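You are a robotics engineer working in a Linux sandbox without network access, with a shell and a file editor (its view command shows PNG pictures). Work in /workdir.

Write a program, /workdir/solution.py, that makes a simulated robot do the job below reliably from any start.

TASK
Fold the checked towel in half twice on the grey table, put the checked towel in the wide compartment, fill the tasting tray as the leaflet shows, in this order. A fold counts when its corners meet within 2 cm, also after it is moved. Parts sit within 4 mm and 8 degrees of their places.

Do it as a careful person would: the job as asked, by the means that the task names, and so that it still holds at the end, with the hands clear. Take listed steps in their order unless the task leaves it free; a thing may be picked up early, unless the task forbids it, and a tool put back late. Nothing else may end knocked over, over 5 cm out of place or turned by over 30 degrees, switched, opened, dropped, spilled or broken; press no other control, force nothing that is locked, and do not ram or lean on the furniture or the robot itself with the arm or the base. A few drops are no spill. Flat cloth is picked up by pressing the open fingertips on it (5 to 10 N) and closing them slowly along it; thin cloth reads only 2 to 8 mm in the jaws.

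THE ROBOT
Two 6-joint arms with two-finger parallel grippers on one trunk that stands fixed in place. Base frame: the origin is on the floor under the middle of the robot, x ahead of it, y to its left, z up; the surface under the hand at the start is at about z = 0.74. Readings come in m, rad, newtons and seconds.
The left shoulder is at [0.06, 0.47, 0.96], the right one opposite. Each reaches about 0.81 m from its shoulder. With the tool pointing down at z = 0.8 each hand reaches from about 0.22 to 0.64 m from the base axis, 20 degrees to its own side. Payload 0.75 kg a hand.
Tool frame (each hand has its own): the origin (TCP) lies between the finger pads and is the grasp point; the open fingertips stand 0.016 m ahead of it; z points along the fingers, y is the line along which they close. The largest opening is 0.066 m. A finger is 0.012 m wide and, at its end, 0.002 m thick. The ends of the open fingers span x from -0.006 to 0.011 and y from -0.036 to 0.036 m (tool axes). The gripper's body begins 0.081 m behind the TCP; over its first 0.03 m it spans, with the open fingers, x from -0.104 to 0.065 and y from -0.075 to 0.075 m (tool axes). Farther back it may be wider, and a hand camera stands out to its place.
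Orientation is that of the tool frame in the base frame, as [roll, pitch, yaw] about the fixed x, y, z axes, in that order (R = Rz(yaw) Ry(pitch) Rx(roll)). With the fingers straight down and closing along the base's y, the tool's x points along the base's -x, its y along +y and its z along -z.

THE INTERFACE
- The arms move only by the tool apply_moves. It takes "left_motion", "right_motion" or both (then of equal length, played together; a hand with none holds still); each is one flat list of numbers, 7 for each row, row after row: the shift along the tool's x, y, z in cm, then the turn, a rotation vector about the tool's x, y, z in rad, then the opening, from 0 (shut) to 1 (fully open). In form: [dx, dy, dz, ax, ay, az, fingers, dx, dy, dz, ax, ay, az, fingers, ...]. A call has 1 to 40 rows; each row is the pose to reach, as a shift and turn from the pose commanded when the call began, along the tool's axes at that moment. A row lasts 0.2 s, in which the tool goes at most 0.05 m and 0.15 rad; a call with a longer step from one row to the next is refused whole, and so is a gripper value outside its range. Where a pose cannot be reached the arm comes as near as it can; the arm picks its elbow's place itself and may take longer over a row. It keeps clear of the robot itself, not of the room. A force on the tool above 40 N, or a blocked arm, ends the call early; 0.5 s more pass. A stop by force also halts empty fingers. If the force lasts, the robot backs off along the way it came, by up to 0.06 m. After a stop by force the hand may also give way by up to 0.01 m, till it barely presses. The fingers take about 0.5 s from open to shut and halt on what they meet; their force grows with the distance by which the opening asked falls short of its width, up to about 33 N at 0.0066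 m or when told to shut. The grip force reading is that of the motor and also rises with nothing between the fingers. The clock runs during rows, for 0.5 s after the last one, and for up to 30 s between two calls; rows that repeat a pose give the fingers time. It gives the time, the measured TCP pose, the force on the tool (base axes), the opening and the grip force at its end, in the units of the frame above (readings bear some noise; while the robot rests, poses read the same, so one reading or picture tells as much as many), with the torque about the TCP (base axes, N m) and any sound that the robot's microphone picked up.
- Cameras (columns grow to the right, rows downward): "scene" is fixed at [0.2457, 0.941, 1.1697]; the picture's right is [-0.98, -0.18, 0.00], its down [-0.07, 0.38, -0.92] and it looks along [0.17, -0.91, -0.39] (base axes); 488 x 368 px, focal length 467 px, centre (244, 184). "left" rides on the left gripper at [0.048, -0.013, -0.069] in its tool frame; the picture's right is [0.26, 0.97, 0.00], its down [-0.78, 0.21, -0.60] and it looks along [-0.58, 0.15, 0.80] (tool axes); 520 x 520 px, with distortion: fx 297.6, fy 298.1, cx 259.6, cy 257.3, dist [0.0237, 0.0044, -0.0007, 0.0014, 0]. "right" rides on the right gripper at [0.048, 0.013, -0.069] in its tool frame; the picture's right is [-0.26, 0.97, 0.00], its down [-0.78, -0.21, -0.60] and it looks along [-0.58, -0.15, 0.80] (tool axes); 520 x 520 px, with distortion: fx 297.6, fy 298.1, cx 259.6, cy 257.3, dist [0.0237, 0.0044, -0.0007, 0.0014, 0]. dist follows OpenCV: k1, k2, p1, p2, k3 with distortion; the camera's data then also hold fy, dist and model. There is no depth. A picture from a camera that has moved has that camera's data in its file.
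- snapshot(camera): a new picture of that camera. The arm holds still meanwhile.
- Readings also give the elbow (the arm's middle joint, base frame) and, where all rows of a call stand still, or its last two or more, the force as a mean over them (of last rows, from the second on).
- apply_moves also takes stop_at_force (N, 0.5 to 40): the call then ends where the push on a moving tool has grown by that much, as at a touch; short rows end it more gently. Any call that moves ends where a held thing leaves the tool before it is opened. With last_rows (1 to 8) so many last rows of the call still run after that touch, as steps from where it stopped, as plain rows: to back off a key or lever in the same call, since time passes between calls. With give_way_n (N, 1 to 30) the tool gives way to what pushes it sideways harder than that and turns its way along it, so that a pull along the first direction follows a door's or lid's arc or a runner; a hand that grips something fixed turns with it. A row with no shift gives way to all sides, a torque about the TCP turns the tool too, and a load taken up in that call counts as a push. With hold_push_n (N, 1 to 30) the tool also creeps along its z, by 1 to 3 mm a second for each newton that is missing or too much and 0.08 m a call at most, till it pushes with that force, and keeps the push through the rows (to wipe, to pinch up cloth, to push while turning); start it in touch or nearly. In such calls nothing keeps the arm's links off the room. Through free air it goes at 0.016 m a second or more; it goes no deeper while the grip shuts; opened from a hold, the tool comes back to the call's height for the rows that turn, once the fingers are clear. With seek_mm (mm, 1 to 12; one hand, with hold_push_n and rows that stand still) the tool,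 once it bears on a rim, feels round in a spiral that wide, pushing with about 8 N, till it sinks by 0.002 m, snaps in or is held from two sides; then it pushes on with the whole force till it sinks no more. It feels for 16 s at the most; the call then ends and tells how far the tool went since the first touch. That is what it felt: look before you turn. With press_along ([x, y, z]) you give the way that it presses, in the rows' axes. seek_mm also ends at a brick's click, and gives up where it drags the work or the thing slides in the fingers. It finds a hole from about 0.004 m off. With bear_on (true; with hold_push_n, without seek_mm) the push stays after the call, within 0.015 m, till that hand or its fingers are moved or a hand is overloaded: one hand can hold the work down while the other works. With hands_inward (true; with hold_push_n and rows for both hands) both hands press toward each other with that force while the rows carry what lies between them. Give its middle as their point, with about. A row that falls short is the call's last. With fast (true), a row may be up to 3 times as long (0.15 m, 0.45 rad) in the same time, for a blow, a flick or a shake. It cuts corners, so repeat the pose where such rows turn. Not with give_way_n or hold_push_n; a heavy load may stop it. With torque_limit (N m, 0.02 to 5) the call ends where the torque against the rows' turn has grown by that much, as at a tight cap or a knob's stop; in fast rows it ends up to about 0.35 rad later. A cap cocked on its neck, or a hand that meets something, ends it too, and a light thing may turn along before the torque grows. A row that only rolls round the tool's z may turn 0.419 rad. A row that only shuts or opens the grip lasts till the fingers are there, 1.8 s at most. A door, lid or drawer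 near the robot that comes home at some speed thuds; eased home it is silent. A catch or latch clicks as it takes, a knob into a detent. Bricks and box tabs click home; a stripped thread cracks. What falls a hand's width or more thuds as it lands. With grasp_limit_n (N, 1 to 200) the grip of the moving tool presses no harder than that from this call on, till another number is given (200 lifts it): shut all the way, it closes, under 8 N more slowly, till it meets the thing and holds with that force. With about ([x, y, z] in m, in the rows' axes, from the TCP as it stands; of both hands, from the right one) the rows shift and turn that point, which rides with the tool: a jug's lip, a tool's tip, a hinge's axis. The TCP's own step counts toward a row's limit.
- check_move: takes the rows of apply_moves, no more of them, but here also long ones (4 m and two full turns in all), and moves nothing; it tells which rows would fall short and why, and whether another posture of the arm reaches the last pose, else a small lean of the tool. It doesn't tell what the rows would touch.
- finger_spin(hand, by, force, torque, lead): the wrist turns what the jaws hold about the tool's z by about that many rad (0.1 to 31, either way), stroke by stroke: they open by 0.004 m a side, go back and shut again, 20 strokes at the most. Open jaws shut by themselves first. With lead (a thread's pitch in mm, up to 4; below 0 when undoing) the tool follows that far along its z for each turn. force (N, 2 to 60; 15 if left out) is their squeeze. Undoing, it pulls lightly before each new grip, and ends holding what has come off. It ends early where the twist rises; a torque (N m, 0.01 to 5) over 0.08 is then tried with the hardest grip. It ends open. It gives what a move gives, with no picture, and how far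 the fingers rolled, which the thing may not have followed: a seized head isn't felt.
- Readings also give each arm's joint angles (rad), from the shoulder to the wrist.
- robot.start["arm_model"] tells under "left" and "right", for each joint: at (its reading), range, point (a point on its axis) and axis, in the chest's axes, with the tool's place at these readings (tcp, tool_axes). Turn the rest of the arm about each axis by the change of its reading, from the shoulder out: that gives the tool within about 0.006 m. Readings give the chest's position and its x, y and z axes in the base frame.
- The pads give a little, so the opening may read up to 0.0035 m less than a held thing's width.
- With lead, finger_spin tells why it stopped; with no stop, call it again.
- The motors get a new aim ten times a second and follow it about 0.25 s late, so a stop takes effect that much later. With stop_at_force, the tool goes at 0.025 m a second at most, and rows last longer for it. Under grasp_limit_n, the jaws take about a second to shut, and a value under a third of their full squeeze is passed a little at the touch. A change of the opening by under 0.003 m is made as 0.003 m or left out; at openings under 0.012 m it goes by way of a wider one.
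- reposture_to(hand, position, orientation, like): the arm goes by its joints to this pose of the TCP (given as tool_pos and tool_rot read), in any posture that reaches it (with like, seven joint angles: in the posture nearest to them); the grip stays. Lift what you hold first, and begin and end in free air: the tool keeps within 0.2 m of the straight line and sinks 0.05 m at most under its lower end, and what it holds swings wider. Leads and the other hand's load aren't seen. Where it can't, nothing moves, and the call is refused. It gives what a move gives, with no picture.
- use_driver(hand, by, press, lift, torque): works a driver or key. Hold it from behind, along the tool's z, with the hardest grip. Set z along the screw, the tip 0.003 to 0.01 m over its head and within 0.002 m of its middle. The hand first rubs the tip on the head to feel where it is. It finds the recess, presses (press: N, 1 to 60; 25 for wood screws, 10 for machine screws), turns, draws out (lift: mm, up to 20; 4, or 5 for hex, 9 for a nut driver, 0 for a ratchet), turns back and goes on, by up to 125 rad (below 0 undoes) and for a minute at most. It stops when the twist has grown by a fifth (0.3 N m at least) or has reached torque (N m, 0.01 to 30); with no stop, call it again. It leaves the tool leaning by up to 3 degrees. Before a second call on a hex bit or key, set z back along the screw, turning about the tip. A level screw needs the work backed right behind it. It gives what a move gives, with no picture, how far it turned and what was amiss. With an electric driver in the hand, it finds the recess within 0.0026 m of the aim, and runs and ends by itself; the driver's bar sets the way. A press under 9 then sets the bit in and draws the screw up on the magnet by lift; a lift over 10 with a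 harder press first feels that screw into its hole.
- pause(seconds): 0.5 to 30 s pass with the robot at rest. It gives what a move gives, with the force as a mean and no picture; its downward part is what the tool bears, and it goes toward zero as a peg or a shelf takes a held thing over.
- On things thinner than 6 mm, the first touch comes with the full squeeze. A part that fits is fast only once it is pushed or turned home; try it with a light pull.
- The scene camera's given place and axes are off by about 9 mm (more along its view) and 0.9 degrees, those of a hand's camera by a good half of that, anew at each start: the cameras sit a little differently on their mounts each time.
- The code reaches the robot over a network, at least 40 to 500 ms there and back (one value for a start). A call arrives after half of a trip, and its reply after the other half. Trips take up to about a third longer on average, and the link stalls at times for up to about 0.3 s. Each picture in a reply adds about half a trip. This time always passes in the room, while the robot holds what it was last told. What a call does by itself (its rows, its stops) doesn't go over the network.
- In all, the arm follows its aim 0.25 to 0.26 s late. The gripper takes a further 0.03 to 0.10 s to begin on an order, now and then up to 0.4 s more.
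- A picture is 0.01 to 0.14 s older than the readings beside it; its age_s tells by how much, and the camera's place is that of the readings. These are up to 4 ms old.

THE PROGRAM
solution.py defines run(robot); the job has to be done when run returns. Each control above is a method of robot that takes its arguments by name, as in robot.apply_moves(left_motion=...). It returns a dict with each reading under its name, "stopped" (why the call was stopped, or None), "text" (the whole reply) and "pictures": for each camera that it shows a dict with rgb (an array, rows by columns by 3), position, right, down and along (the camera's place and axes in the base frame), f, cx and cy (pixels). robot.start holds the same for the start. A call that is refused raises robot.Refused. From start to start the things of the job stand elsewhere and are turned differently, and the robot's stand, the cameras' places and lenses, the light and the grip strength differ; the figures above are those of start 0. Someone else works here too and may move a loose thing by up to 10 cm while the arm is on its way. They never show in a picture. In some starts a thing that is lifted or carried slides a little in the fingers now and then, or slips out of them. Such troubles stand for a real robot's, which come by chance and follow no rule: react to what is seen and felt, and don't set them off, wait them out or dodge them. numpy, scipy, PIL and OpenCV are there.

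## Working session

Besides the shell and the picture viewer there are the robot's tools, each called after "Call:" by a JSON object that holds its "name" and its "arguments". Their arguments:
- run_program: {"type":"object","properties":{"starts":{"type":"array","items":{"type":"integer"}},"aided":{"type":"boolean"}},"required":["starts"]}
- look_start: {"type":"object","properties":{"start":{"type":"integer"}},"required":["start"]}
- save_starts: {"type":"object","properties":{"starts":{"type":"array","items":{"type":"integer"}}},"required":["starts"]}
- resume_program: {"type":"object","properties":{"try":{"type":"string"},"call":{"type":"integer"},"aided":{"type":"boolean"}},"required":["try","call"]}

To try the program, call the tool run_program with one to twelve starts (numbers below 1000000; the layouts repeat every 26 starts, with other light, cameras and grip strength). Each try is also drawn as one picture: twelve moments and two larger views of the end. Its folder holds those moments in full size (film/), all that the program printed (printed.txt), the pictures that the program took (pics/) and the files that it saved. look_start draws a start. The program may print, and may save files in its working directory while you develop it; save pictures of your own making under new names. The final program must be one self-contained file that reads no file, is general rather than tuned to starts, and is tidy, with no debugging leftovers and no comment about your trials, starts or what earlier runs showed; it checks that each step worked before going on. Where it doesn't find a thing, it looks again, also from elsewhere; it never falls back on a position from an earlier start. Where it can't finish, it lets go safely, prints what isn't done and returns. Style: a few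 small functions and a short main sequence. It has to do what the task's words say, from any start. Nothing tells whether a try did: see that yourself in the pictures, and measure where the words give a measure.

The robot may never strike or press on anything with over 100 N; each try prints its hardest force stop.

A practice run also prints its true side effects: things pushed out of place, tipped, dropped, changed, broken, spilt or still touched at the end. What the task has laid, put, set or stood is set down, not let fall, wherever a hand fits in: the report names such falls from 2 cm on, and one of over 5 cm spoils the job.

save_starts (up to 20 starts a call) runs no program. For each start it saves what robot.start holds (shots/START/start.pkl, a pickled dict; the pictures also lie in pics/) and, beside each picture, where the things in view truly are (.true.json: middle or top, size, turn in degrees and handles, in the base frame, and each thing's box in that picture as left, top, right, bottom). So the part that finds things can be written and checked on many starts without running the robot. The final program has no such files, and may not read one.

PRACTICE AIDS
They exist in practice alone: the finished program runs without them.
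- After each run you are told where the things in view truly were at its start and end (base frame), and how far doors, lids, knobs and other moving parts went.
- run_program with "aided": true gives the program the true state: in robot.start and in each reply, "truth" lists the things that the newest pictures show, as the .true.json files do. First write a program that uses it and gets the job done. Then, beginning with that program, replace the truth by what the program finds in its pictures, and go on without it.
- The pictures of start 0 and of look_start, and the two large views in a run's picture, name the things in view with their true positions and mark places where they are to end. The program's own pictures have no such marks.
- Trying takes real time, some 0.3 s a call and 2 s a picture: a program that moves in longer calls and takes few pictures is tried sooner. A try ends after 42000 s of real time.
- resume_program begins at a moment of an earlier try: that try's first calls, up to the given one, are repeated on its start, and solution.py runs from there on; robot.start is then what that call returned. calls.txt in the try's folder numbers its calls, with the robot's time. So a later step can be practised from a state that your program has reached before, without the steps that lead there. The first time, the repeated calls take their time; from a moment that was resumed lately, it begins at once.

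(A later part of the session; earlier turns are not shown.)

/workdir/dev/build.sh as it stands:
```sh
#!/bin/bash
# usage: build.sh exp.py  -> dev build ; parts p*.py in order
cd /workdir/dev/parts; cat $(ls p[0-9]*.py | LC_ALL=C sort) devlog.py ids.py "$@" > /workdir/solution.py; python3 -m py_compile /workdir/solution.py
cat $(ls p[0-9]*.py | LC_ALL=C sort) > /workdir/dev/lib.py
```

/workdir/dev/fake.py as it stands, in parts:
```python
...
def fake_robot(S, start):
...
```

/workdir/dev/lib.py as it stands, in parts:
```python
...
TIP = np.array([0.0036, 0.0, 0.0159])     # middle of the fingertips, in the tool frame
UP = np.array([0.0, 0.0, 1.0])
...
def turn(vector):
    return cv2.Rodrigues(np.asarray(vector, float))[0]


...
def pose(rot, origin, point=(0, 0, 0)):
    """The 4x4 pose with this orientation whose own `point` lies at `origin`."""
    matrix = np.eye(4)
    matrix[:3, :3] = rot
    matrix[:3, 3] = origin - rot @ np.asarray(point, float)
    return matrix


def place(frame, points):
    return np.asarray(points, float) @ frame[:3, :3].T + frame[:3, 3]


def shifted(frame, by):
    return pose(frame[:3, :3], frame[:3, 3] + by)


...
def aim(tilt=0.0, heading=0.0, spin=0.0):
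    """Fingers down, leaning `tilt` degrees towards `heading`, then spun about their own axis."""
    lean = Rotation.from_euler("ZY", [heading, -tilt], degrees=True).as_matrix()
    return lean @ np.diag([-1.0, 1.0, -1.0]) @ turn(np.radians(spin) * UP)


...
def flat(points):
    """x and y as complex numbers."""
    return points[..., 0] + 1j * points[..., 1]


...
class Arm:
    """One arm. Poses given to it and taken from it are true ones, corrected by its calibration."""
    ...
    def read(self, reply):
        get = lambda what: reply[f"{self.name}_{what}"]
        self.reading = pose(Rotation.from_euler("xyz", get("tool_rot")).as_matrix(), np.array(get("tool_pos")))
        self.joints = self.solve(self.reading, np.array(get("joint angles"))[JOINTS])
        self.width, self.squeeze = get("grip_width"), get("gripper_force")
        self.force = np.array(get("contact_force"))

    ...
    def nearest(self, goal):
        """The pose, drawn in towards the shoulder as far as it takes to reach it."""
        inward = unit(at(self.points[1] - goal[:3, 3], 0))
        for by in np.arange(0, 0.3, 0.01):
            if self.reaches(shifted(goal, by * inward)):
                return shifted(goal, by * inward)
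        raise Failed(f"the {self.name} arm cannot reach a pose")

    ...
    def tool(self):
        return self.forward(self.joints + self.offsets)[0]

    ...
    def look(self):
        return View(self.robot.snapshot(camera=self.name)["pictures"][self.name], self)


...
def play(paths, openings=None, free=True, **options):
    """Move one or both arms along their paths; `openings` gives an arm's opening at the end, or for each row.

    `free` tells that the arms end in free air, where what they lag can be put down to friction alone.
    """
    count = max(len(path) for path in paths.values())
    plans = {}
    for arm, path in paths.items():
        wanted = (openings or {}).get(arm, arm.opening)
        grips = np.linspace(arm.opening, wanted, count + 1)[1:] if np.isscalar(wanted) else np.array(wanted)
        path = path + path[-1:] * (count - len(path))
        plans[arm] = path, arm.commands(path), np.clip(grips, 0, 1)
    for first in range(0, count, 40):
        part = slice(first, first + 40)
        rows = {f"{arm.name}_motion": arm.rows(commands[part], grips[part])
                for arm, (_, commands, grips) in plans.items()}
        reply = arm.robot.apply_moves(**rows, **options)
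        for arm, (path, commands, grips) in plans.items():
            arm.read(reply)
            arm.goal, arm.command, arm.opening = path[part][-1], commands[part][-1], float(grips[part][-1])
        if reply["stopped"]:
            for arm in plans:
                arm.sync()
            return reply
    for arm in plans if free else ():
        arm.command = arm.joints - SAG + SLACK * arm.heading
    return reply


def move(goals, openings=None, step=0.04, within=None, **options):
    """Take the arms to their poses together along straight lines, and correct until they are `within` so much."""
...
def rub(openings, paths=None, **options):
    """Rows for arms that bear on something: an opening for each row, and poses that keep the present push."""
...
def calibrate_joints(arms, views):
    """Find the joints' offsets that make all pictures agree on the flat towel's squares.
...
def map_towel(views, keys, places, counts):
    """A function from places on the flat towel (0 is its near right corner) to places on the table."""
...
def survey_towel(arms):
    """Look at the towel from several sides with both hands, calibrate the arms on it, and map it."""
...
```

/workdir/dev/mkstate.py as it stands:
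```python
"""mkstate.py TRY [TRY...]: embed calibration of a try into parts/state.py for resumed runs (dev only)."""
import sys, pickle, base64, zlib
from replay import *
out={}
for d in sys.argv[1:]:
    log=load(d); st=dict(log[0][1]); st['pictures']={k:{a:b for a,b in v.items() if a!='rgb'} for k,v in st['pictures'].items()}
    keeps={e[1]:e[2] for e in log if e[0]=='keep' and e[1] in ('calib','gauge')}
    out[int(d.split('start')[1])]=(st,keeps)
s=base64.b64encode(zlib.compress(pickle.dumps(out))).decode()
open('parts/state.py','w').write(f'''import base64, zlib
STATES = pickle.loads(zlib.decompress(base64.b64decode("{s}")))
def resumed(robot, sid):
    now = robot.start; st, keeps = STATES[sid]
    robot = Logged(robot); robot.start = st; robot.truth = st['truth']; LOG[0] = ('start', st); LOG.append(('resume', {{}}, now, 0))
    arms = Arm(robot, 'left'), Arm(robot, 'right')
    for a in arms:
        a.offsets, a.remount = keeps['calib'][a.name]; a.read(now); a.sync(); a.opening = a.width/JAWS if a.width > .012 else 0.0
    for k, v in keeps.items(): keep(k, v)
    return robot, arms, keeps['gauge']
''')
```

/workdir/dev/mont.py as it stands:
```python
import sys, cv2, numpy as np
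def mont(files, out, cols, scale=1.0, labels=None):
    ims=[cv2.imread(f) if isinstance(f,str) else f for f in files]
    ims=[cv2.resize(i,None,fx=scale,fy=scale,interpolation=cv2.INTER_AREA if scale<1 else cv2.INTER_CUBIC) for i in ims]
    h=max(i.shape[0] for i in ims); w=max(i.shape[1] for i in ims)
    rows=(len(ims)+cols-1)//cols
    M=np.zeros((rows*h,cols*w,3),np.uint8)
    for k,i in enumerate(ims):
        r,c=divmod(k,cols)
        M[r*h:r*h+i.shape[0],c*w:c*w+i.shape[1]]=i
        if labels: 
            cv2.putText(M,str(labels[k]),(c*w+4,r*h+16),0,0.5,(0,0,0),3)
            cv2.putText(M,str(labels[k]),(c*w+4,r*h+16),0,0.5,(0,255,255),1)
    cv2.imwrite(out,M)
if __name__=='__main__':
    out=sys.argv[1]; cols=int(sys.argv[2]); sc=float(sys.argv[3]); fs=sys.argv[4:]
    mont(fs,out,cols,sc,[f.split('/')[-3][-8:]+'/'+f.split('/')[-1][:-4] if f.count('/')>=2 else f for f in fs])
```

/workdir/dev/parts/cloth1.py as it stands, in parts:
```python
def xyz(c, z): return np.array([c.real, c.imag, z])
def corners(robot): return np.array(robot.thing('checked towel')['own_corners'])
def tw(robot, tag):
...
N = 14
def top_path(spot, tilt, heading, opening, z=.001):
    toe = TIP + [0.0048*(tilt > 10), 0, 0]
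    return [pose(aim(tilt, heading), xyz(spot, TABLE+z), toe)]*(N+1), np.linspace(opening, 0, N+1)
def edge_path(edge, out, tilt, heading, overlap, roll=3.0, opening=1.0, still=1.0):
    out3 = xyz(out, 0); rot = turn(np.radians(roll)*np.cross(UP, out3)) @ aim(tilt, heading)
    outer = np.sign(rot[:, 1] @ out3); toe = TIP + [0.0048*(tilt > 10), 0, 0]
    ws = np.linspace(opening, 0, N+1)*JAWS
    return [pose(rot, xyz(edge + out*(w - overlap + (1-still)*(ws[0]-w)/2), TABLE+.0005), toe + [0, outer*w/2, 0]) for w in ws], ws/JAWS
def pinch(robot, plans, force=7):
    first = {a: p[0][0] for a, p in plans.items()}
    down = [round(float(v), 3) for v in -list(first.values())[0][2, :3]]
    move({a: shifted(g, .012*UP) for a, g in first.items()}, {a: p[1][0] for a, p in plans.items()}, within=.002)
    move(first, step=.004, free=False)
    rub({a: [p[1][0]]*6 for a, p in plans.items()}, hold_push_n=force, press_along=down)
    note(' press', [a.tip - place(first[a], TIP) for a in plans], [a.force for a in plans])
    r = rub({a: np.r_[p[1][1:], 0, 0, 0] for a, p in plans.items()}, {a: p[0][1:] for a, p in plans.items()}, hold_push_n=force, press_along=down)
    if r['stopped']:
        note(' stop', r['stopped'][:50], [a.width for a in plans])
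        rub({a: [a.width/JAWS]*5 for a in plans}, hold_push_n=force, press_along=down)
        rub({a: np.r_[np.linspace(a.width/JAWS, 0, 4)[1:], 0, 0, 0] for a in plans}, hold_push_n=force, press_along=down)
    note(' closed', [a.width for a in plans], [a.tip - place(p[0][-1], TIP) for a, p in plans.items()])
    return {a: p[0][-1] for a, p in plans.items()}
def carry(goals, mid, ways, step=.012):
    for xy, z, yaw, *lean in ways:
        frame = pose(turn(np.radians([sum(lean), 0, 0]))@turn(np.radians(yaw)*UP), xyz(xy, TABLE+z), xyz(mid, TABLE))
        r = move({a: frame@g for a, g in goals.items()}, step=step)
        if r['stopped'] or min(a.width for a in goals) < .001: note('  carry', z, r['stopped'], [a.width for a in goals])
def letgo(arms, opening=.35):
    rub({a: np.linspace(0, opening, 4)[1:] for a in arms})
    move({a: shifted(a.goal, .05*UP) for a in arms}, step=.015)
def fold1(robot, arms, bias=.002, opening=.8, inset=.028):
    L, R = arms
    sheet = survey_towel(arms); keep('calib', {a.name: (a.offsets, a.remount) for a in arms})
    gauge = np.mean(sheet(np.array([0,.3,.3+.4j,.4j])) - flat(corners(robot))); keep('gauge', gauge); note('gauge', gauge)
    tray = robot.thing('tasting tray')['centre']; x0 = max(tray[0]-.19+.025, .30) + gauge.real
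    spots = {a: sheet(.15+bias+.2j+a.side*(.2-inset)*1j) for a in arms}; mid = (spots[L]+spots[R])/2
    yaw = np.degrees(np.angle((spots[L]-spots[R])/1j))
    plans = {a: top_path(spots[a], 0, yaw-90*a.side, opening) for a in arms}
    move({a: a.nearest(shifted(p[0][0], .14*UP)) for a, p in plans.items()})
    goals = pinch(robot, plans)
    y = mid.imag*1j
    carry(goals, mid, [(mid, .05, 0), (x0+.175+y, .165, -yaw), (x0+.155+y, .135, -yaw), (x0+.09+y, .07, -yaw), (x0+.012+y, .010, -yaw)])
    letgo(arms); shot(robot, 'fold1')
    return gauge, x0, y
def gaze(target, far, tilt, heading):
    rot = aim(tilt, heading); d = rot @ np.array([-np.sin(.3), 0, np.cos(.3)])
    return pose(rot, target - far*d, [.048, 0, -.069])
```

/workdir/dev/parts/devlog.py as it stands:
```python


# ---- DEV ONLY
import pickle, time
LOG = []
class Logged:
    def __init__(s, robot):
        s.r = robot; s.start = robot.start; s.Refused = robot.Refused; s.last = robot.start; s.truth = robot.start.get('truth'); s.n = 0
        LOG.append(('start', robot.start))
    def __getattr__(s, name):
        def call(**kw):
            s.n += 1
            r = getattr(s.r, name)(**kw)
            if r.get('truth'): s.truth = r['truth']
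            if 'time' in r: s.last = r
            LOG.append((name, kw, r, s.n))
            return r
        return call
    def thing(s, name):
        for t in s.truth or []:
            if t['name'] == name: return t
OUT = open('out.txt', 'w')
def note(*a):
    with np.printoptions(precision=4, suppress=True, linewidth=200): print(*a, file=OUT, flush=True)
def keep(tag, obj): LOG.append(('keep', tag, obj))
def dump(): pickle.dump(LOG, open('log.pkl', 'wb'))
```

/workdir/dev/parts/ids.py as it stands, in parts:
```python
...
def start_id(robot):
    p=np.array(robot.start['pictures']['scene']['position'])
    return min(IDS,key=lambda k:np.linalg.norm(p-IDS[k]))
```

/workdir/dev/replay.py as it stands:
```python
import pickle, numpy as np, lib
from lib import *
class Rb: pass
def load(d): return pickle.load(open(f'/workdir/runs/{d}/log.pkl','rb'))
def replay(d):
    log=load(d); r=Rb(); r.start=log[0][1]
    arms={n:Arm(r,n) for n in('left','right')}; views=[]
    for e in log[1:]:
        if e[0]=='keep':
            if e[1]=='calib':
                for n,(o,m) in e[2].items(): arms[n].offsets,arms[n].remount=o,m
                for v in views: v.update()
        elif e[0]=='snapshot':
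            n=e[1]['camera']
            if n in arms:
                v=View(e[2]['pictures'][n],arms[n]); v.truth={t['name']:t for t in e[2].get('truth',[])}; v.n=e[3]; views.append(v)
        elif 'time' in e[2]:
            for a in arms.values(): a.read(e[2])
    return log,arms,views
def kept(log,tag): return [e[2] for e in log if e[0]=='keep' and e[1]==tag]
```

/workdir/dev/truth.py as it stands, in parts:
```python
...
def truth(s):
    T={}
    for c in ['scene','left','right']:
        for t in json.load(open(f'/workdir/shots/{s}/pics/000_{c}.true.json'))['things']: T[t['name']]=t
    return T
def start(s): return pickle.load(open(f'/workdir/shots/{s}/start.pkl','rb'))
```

View /workdir/dev/m.png

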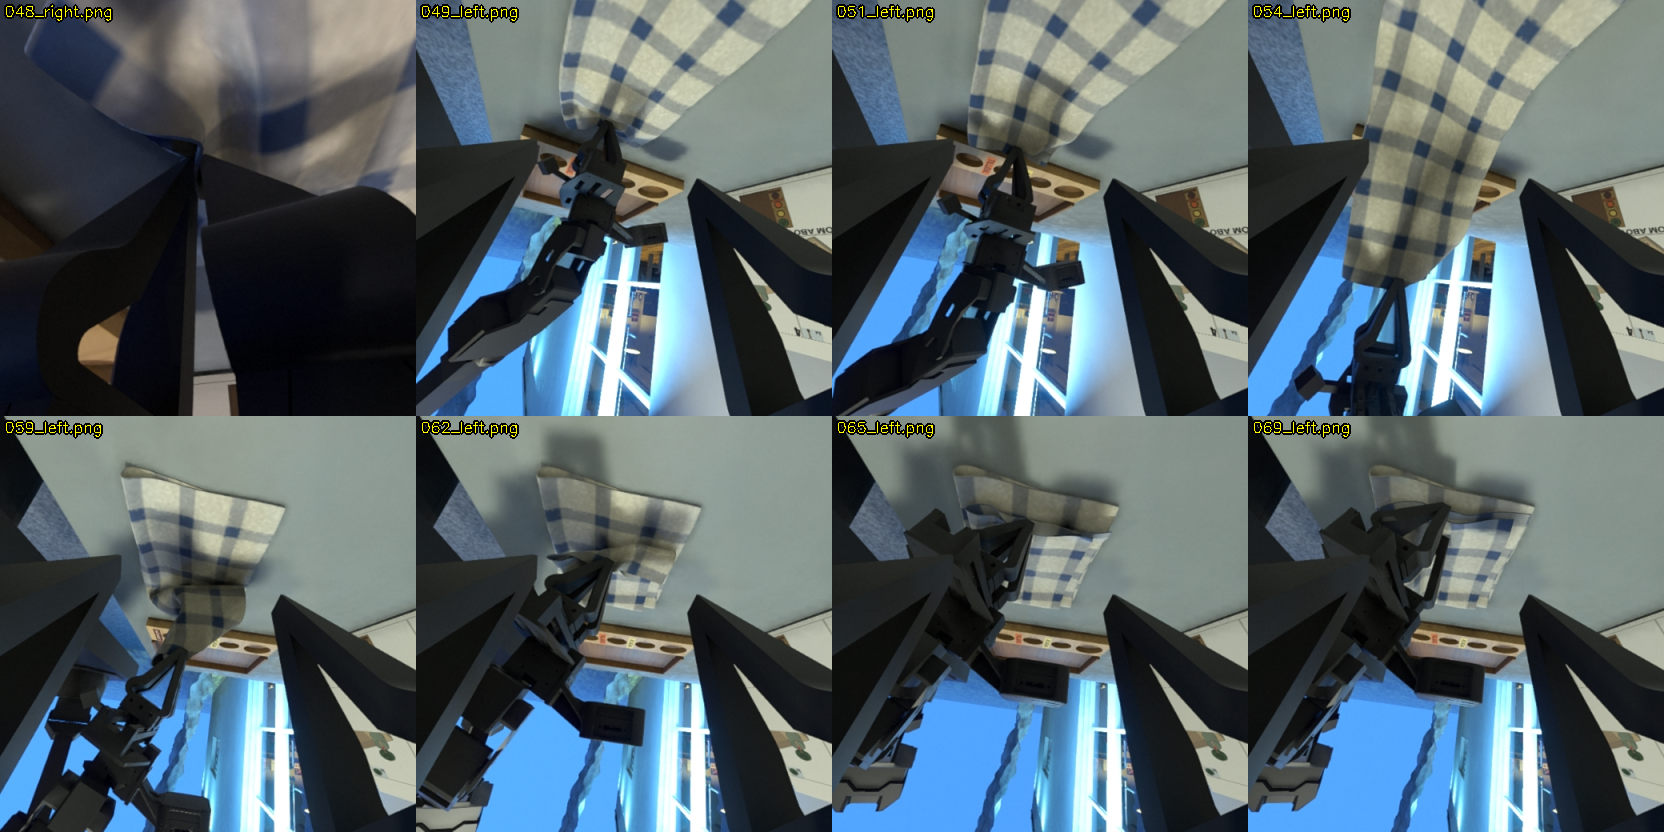

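```bash
cd /workdir
cat > dev/show.py <<'EOF'
"""show.py DIR cols scale [x0 y0 x1 y1] names... : montage with hand pictures turned upright."""
import sys,cv2,glob,os
from mont import mont
d,cols,sc=sys.argv[1],int(sys.argv[2]),float(sys.argv[3]); a=sys.argv[4:]; box=None
if a and ',' in a[0]: box=[int(v) for v in a[0].split(',')]; a=a[1:]
fs=[]
for p in a:
    dd=d
    if '/' in p: dd,p=p.split('/')
    fs+=sorted(glob.glob(f'/workdir/runs/{dd}/pics/{p}*.png'))
ims=[]
for f in fs:
    i=cv2.imread(f)
    if 'scene' not in f: i=i[::-1,::-1]
    if box: i=i[box[1]:box[3],box[0]:box[2]]
    ims.append(i.copy())
mont(ims,'/workdir/dev/m.png',cols,sc,[f.split('/')[-3][9:]+'/'+os.path.basename(f)[:-4] for f in fs])
EOF
cd dev; python3 show.py 011_start0 2 2.5 120,250,420,480 059 062 065 069
```

```text
(no output)
```

View /workdir/dev/m.png

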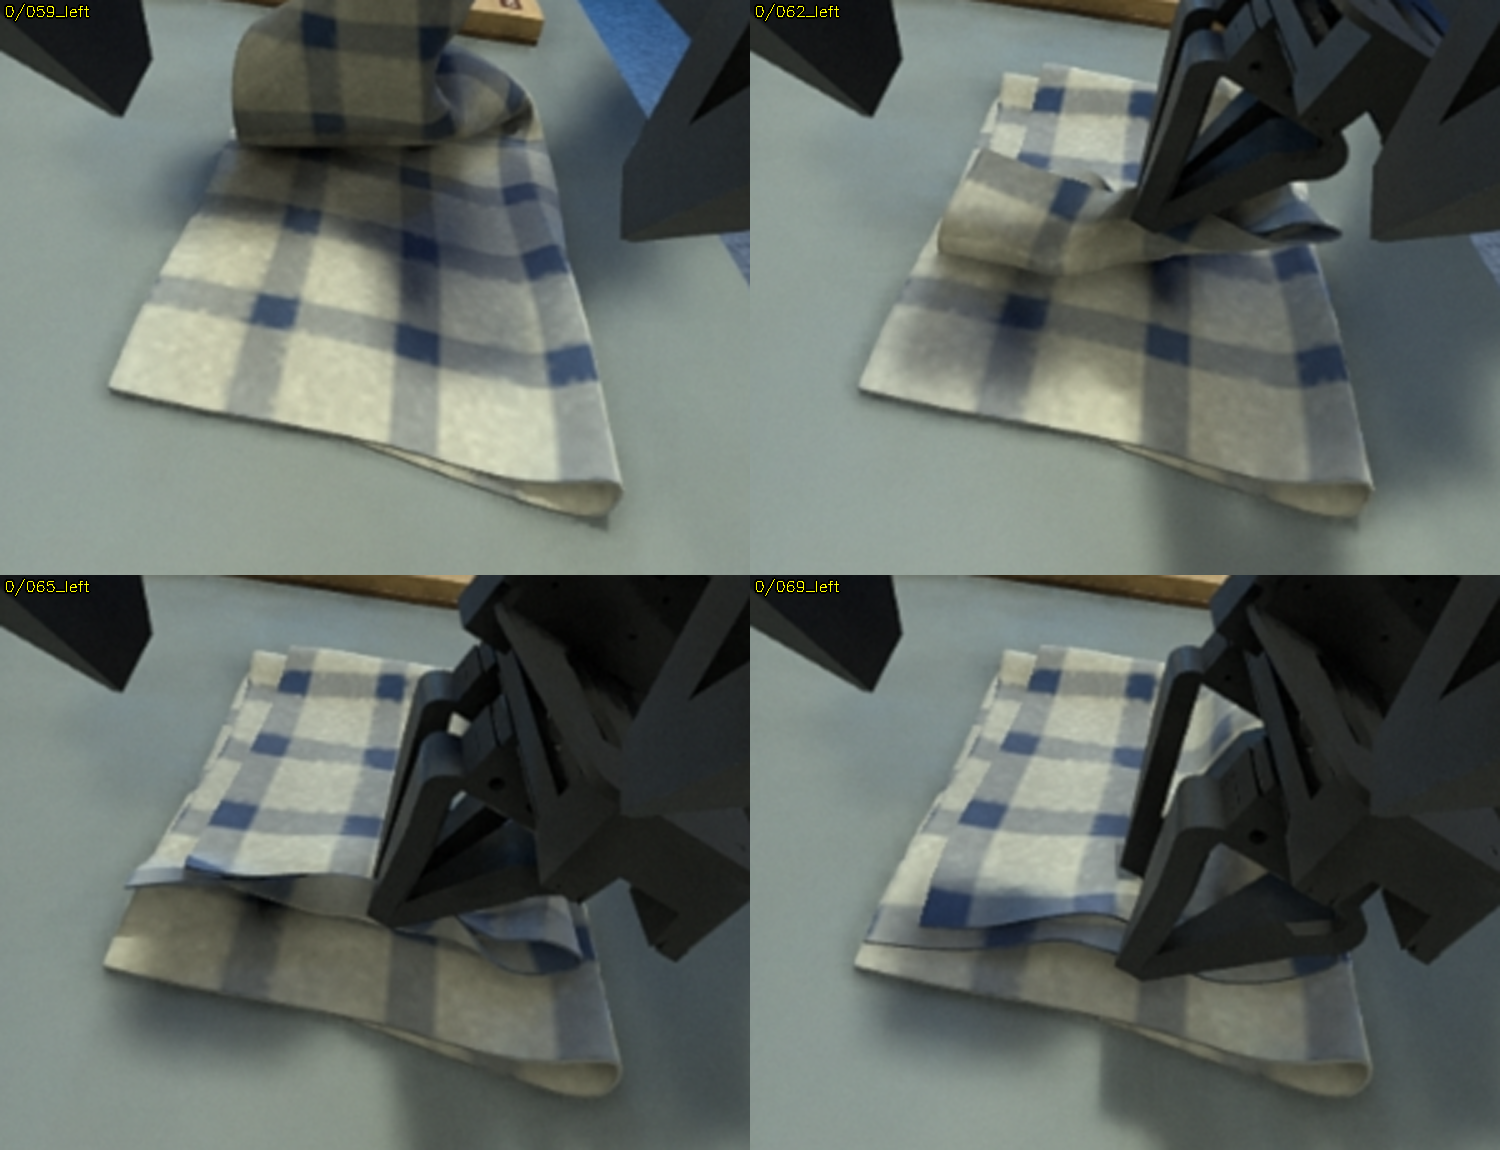

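```bash
cd /workdir/dev; cat > g1.py <<'EOF'
from replay import *
import glob,os,sys
for d in sorted(glob.glob('/workdir/runs/00[89]_*')+glob.glob('/workdir/runs/010_*')):
    d=os.path.basename(d); log,arms,views=replay(d)
    cal=kept(log,'calib')[0]
    sv=views[:12]
    for a in arms.values(): pass
    # squares in the calibrated frame
    T0={t['name']:t for t in log[0][1]['truth']}; c=flat(np.array(T0['checked towel']['own_corners']))
    g=kept(log,'gauge')
    if g: g=g[0]
    else:
        import lib
        for a in arms.values(): a.offsets=np.zeros(6)
        try: sheet=map_towel(sv,*calibrate_joints(list(arms.values()),sv))
        except Failed: continue
        for n,(o,m) in cal.items(): arms[n].offsets,arms[n].remount=o,m
        g=np.mean(sheet(np.array([0,.3,.3+.4j,.4j]))-c)
    i=next(k for k,e in enumerate(log) if e[0]=='apply_moves' and 'hold_push_n' in e[1])
    out=[]
    ex=(c[1]+c[2]-c[0]-c[3]); ex/=abs(ex)
    for k in (i,i+1):
      for n,m in (('right',(c[0]+c[1])/2),('left',(c[2]+c[3])/2)):
        a=arms[n]; a.read(log[k][2]); u=(flat(a.tip)-g-m)/ex
        roll=np.degrees(np.arcsin(a.tool[2,1]*np.sign(a.tool[0,1])))
        out.append(f'{u.real*1000:5.1f},{abs(u.imag)*1000:3.0f} r{roll:4.1f} w{a.width*1000:4.1f}')
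    e=next(e for e in log[i:] if e[0]=='snapshot' and any(t['name']=='checked towel' for t in e[2].get('truth',[])))
    f=flat(np.array([t for t in e[2]['truth'] if t['name']=='checked towel'][0]['own_corners']))
    print(d[:3],d[9:].ljust(2),' | '.join(out),'  R',np.round((f[1]-f[0])*1000),'L',np.round((f[2]-f[3])*1000))
EOF
python3 g1.py
```

```text
008 0    1.2, 38 r 0.2 w52.2 |   4.2, 19 r 0.2 w52.0 |   4.1, 42 r 0.7 w 2.8 |   5.0, 20 r 0.2 w 2.5   R (10+7j) L (4+7j)
008 1    0.2, 37 r 0.5 w52.2 |   3.7, 21 r 0.3 w53.1 |   0.2, 39 r 0.5 w 5.0 |   6.0, 22 r 0.6 w 2.3   R (9+7j) L (1+9j)
008 2    4.5, 37 r 0.3 w51.8 |   2.7, 24 r 0.2 w53.0 |   6.9, 41 r 0.8 w 5.0 |   3.3, 26 r 0.4 w 5.4   R (12+6j) L (6+7j)
008 3    2.5, 38 r 0.8 w52.4 |   3.4, 22 r 0.3 w52.0 |   6.3, 39 r 1.5 w 4.7 |   4.8, 24 r 0.8 w 4.5   R (13+6j) L (3+8j)
008 4   -0.1, 38 r 0.0 w52.2 |   8.1, 21 r 0.5 w52.1 |   1.9, 39 r 0.6 w 2.0 |  10.8, 24 r 1.1 w 2.0   R (13+6j) L (5+9j)
008 6    2.7, 36 r 0.3 w52.6 |   6.0, 24 r 0.8 w52.2 |   3.1, 37 r 0.2 w 5.1 |   7.4, 26 r 1.2 w 4.8   R (5+18j) L (258-92j)
008 7    3.9, 37 r 0.4 w52.5 |   1.9, 21 r 0.0 w52.8 |   4.3, 37 r 0.1 w 2.1 |   3.8, 21 r 0.3 w 2.1   R (17+7j) L (6+8j)
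009 0    3.0, 36 r 0.2 w66.0 |  10.1, 21 r 0.2 w66.0 |   1.4, 38 r 0.4 w 9.7 |  12.9, 23 r 0.6 w 3.9   R (-8+1j) L (-19+2j)
009 1    6.0, 34 r 0.1 w66.1 |  12.5, 25 r 0.7 w66.1 |   6.5, 38 r 0.4 w10.3 |  15.7, 26 r 1.3 w 4.5   R (-13+2j) L (7+0j)
009 10   7.6, 36 r 0.1 w65.8 |   6.2, 23 r 0.3 w66.0 |   7.7, 37 r 0.2 w10.9 |   6.3, 26 r 0.8 w 7.6   R (-23-4j) L (3-6j)
009 2    7.0, 36 r 0.2 w65.9 |   9.0, 25 r 0.4 w65.9 |   8.2, 36 r 0.3 w 2.1 |  11.9, 28 r 0.7 w 1.9   R (-13-17j) L (44-18j)
009 3    6.6, 36 r 0.4 w66.1 |   8.3, 23 r 0.4 w66.1 |   7.3, 39 r 0.5 w 8.8 |   8.7, 26 r 0.7 w 2.2   R (-8+0j) L (-3-1j)
009 4    5.2, 36 r 0.1 w65.9 |  12.1, 24 r 0.3 w65.9 |   6.4, 37 r 0.2 w 9.4 |  15.9, 27 r 1.3 w 2.2   R (-6+0j) L (-3-2j)
009 7    7.7, 35 r 0.0 w66.0 |   6.9, 21 r 0.2 w66.0 |  11.5, 38 r 0.9 w 4.8 |   8.9, 24 r 0.7 w 4.8   R (14+17j) L (-13+16j)
009 8    9.4, 37 r 0.4 w65.9 |   8.0, 23 r 0.1 w65.9 |   9.0, 42 r 0.7 w 8.9 |  11.3, 26 r 0.8 w 2.4   R (-9-11j) L (7+0j)
010 0    3.8, 37 r 0.2 w52.2 |   7.4, 21 r 0.3 w52.0 |   5.8, 40 r 0.4 w 2.3 |   7.9, 21 r 0.3 w 2.3   R (9+6j) L (5+7j)
010 1    3.0, 36 r 0.5 w52.2 |   7.7, 24 r 0.4 w52.0 |   1.8, 39 r 0.4 w 2.2 |  10.0, 27 r 0.8 w 4.9   R (12+17j) L (-5+13j)
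010 10   8.5, 40 r 0.4 w52.0 |   6.0, 25 r 0.2 w52.9 |   8.9, 43 r 0.9 w 2.1 |   8.8, 26 r 0.9 w 2.1   R (8+6j) L (6+7j)
010 2    5.4, 39 r 0.2 w51.8 |   7.7, 25 r 0.6 w53.0 |   8.2, 41 r 0.6 w 1.9 |   9.0, 29 r 1.2 w 0.0   R (23+34j) L (285+8j)
010 3    6.2, 39 r 1.2 w52.4 |   5.8, 22 r 0.1 w52.0 |   7.5, 43 r 1.6 w 0.0 |   8.0, 23 r 0.6 w 4.3   R (268+69j) L (7+117j)
010 4    1.5, 38 r 0.2 w52.2 |   7.8, 23 r 0.5 w52.2 |   1.4, 39 r 0.2 w 2.0 |   9.7, 28 r 1.0 w 8.0   R (13+8j) L (1+9j)
010 7    7.5, 38 r 0.4 w52.5 |   3.4, 21 r 0.1 w52.8 |  11.5, 41 r 1.1 w 2.1 |   6.2, 22 r 0.4 w 2.1   R (17+7j) L (5+9j)
010 8    4.1, 36 r 0.2 w52.9 |   5.3, 24 r 0.6 w52.1 |   3.2, 38 r 0.2 w 2.2 |   5.3, 27 r 0.8 w 2.4   R (13+8j) L (3+9j)
```

```bash
cd /workdir/dev; python3 - <<'EOF'
s=open('parts/cloth1.py').read()
s=s.replace("def top_path(spot, tilt, heading, opening, z=.001):","def top_path(spot, tilt, heading, opening, z=.001, roll=0):")
s=s.replace("return [pose(aim(tilt, heading), xyz(spot","return [pose(turn(np.radians([0, roll, 0]))@aim(tilt, heading), xyz(spot")
a=s.index("def fold1("); b=s.index("def gaze(")
s=s[:a]+'''def fold1(robot, arms, bias=-.003, opening=.8, inset=.028, force=7):
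    L, R = arms
    sheet = survey_towel(arms); keep('calib', {a.name: (a.offsets, a.remount) for a in arms})
    gauge = np.mean(sheet(np.array([0,.3,.3+.4j,.4j])) - flat(corners(robot))); keep('gauge', gauge); note('gauge', gauge)
    tray = flat(np.array(robot.thing('tasting tray')['centre'])) + gauge
    x0 = max(min(tray.real-.145, sheet(np.array([0, .4j])).real.min()), .28)
    spots = {a: sheet(.15+bias+.2j+a.side*(.2-inset)*1j) for a in arms}; mid = (spots[L]+spots[R])/2
    yaw = np.degrees(np.angle((spots[L]-spots[R])/1j))
    plans = {a: top_path(spots[a], 0, yaw-90*a.side, opening, roll=.5) for a in arms}
    move({a: a.nearest(shifted(p[0][0], .14*UP)) for a, p in plans.items()}, {L: 1, R: 1}); L.look(); R.look()
    goals = pinch(robot, plans, force)
    for k in range(2):
        carry(goals, mid, [(mid, .015, 0)])
        empty = [a for a in arms if a.width < .001]
        if not empty: break
        note('RETRY', [a.name for a in empty]); shot(robot, 'retry')
        carry(goals, mid, [(mid, .003, 0)])
        for a in empty: pinch(robot, {a: plans[a]}, 9)
    y = max(mid.imag, tray.imag+.148+.245)*1j
    carry(goals, mid, [(mid, .05, 0), (x0-.015+y, .165, -yaw), (x0+.005+y, .135, -yaw), (x0+.07+y, .07, -yaw), (x0+.148+y, .010, -yaw)])
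    letgo(arms); shot(robot, 'fold1')
    return gauge, x0, y, tray
'''+s[b:]
open('parts/cloth1.py','w').write(s)
EOF
cat > parts/exp9.py <<'EOF'
#          tilt overlap open | transfer overlap, roll, still, open
VARS = {0:(15,.036,.85,.040,7,1,.9), 1:(20,.036,.85,.030,7,1,.75), 2:(15,.030,.75,.045,4,1,1), 3:(25,.036,.85,.040,7,0,.9), 4:(15,.042,.95,.035,10,1,.85),
        5:(25,.030,.75,.045,7,1,1), 6:(30,.036,.85,.035,4,1,.85), 7:(20,.025,.7,.025,7,1,.7), 8:(15,.036,.85,.045,7,0,1), 10:(20,.042,.95,.035,7,1,.85)}
def flip(robot, arms, gauge, tray, tilt, overlap, opening):
    L, R = arms
    c = flat(corners(robot)) + gauge
    out = (c[0]+c[1]-c[2]-c[3]); out /= abs(out); yaw = np.degrees(np.angle(out*1j))
    end = (c[0]+c[1])/2 + .072*out*1j
    plans = {R: edge_path(end, out, tilt, yaw, overlap, opening=opening)}
    move({R: shifted(plans[R][0][0], .09*UP), L: L.nearest(gaze(xyz(end+.30j, .745), .26, 10, -60))}, {L: 1, R: 1}); R.look(); L.look()
    goals = pinch(robot, plans)
    mid = flat(place(goals[R], TIP)); yE = tray.imag+.148+.245
    drag = (c[2]+c[3]).imag/2 - yE
    carry(goals, mid, [(mid+.01j, .06, 0), (mid-.02j, .21, 0), (mid-.02j-(drag-.136)*1j, .21, 0)], step=.02)
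    move({L: L.nearest(gaze(xyz(end.real+(yE-.03)*1j, .745), .26, 25, -75)), R: shifted(R.goal, np.array([0, yE-.21-R.goal[1,3], -.015]))}, step=.02); L.look(); shot(robot, 'top')
    c = flat(corners(robot)) + gauge; left = (c[2]+c[3])/2 + .072; note('left end', left, yE)
    carry(goals, mid, [(left-.12j, .115, 0), (left-.05j, .04, 0), (left-.015j, .012, 0)]); L.look(); shot(robot, 'down')
    rub({R: [.2, .4, .6, .6]})
    move({R: shifted(R.goal, np.array([0, -.005, .04]))}, step=.015)
    move({R: pose(aim(-5, 0), xyz(left-.12j-.03, .89))}, {R: 1}); L.look(); R.look(); shot(robot, 'fold2')
def transfer(robot, arms, gauge, tray, overlap, roll, still, opening):
    L, R = arms
    c = flat(corners(robot)) + gauge
    crease = c.mean() + .075 - .197j; note('crease', crease, robot.thing('checked towel')['centre'])
    plans = {R: edge_path(crease, -1j, 5, 0, overlap, roll, opening, still)}
    move({R: shifted(plans[R][0][0], .05*UP), L: L.nearest(gaze(xyz(crease, .83), .33, 50, -80))}); R.look()
    goals = pinch(robot, plans); L.look()
    home = tray-.041j; mid = flat(place(goals[R], TIP))
    carry(goals, mid, [(mid+.02j, .05, 0), (mid+.05j, .15, 0), (mid+.03j, .245, 0)], step=.015); L.look(); shot(robot, 'hang')
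    carry(goals, mid, [(home+.11, .245, -90)], step=.02); shot(robot, 'turned')
    carry(goals, mid, [(home+.105, .185, -90), (home+.005, .095, -90), (home-.085, .022, -90)]); shot(robot, 'laid')
    letgo([R], .6); move({R: pose(aim(-15, 0), xyz(home-.08, .93)), L: pose(aim(-15,0), np.array([.33,.32,1.0]))}, {R: 1}); R.look(); shot(robot, 'end')
def run(robot):
    sid = start_id(robot); robot = Logged(robot)
    arms = L, R = Arm(robot, 'left'), Arm(robot, 'right')
    v = VARS[sid]; note(sid, v)
    try:
        gauge, x0, y, tray = fold1(robot, arms)
        move({a: a.nearest(pose(aim(-10, -45*a.side), xyz(x0+.03+y+a.side*.17j, .90))) for a in arms}, {L: 1, R: 1}); L.look(); R.look(); shot(robot, 'seen')
        if max(abs(np.diff(flat(corners(robot))))[[0, 2]]) > .03: return
        flip(robot, arms, gauge, tray, *v[:3])
        transfer(robot, arms, gauge, tray, *v[3:])
    except Failed as e:
        import traceback; note(traceback.format_exc()[-700:])
    finally:
        dump()
EOF
./build.sh cloth1.py exp9.py
cat > dry9.py <<'EOF'
import os,sys; sys.path.insert(0,'/workdir'); os.makedirs('/tmp/dry',exist_ok=True)
from fake import *; from truth import *
os.chdir('/tmp/dry'); import solution as S
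S.SAG=S.SAG*0; S.SLACK=S.SLACK*0
for s in S.VARS:
    st=start(s); T=truth(s); st['truth']=list(T.values()); c=S.flat(np.array(T['checked towel']['own_corners']))
    S.survey_towel=lambda arms: (lambda p: c[0]+p*(c[1]-c[0])/abs(c[1]-c[0]))
    tr=T['tasting tray']['centre']; x0=max(min(tr[0]-.145,c.real.min()),.28); y=max(c.mean().imag,tr[1]+.393); yE=tr[1]+.393
    def shot(robot,tag):
        if tag=='fold1': robot.thing('checked towel')['own_corners']=[[x0,y-.2,.74]]*2+[[x0,y+.2,.74]]*2
        if tag=='top': robot.thing('checked towel')['own_corners']=[[x0,yE+.01,.74]]*4
    S.shot=shot; S.note=lambda *a: print(*a) if 'Trace' in str(a) or 'Failed' in str(a) else None
    r=fake_robot(S,st); S.run(r); print(s,r.t,x0,y)
EOF
python3 dry9.py
```

```text
0 99.80000000000001 0.28 0.038000000000000034
1 101.4 0.28 0.038000000000000034
2 100.60000000000001 0.28 0.038000000000000034
3 101.00000000000001 0.31500000000000006 0.038000000000000034
4 100.80000000000001 0.28 0.038000000000000034
5 101.80000000000003 0.31500000000000006 -0.01200000000000001
6 102.00000000000001 0.365 0.038000000000000034
7 100.00000000000001 0.28 0.038000000000000034
8 99.80000000000001 0.28 0.038000000000000034
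10 100.80000000000001 0.28 0.038000000000000034
```

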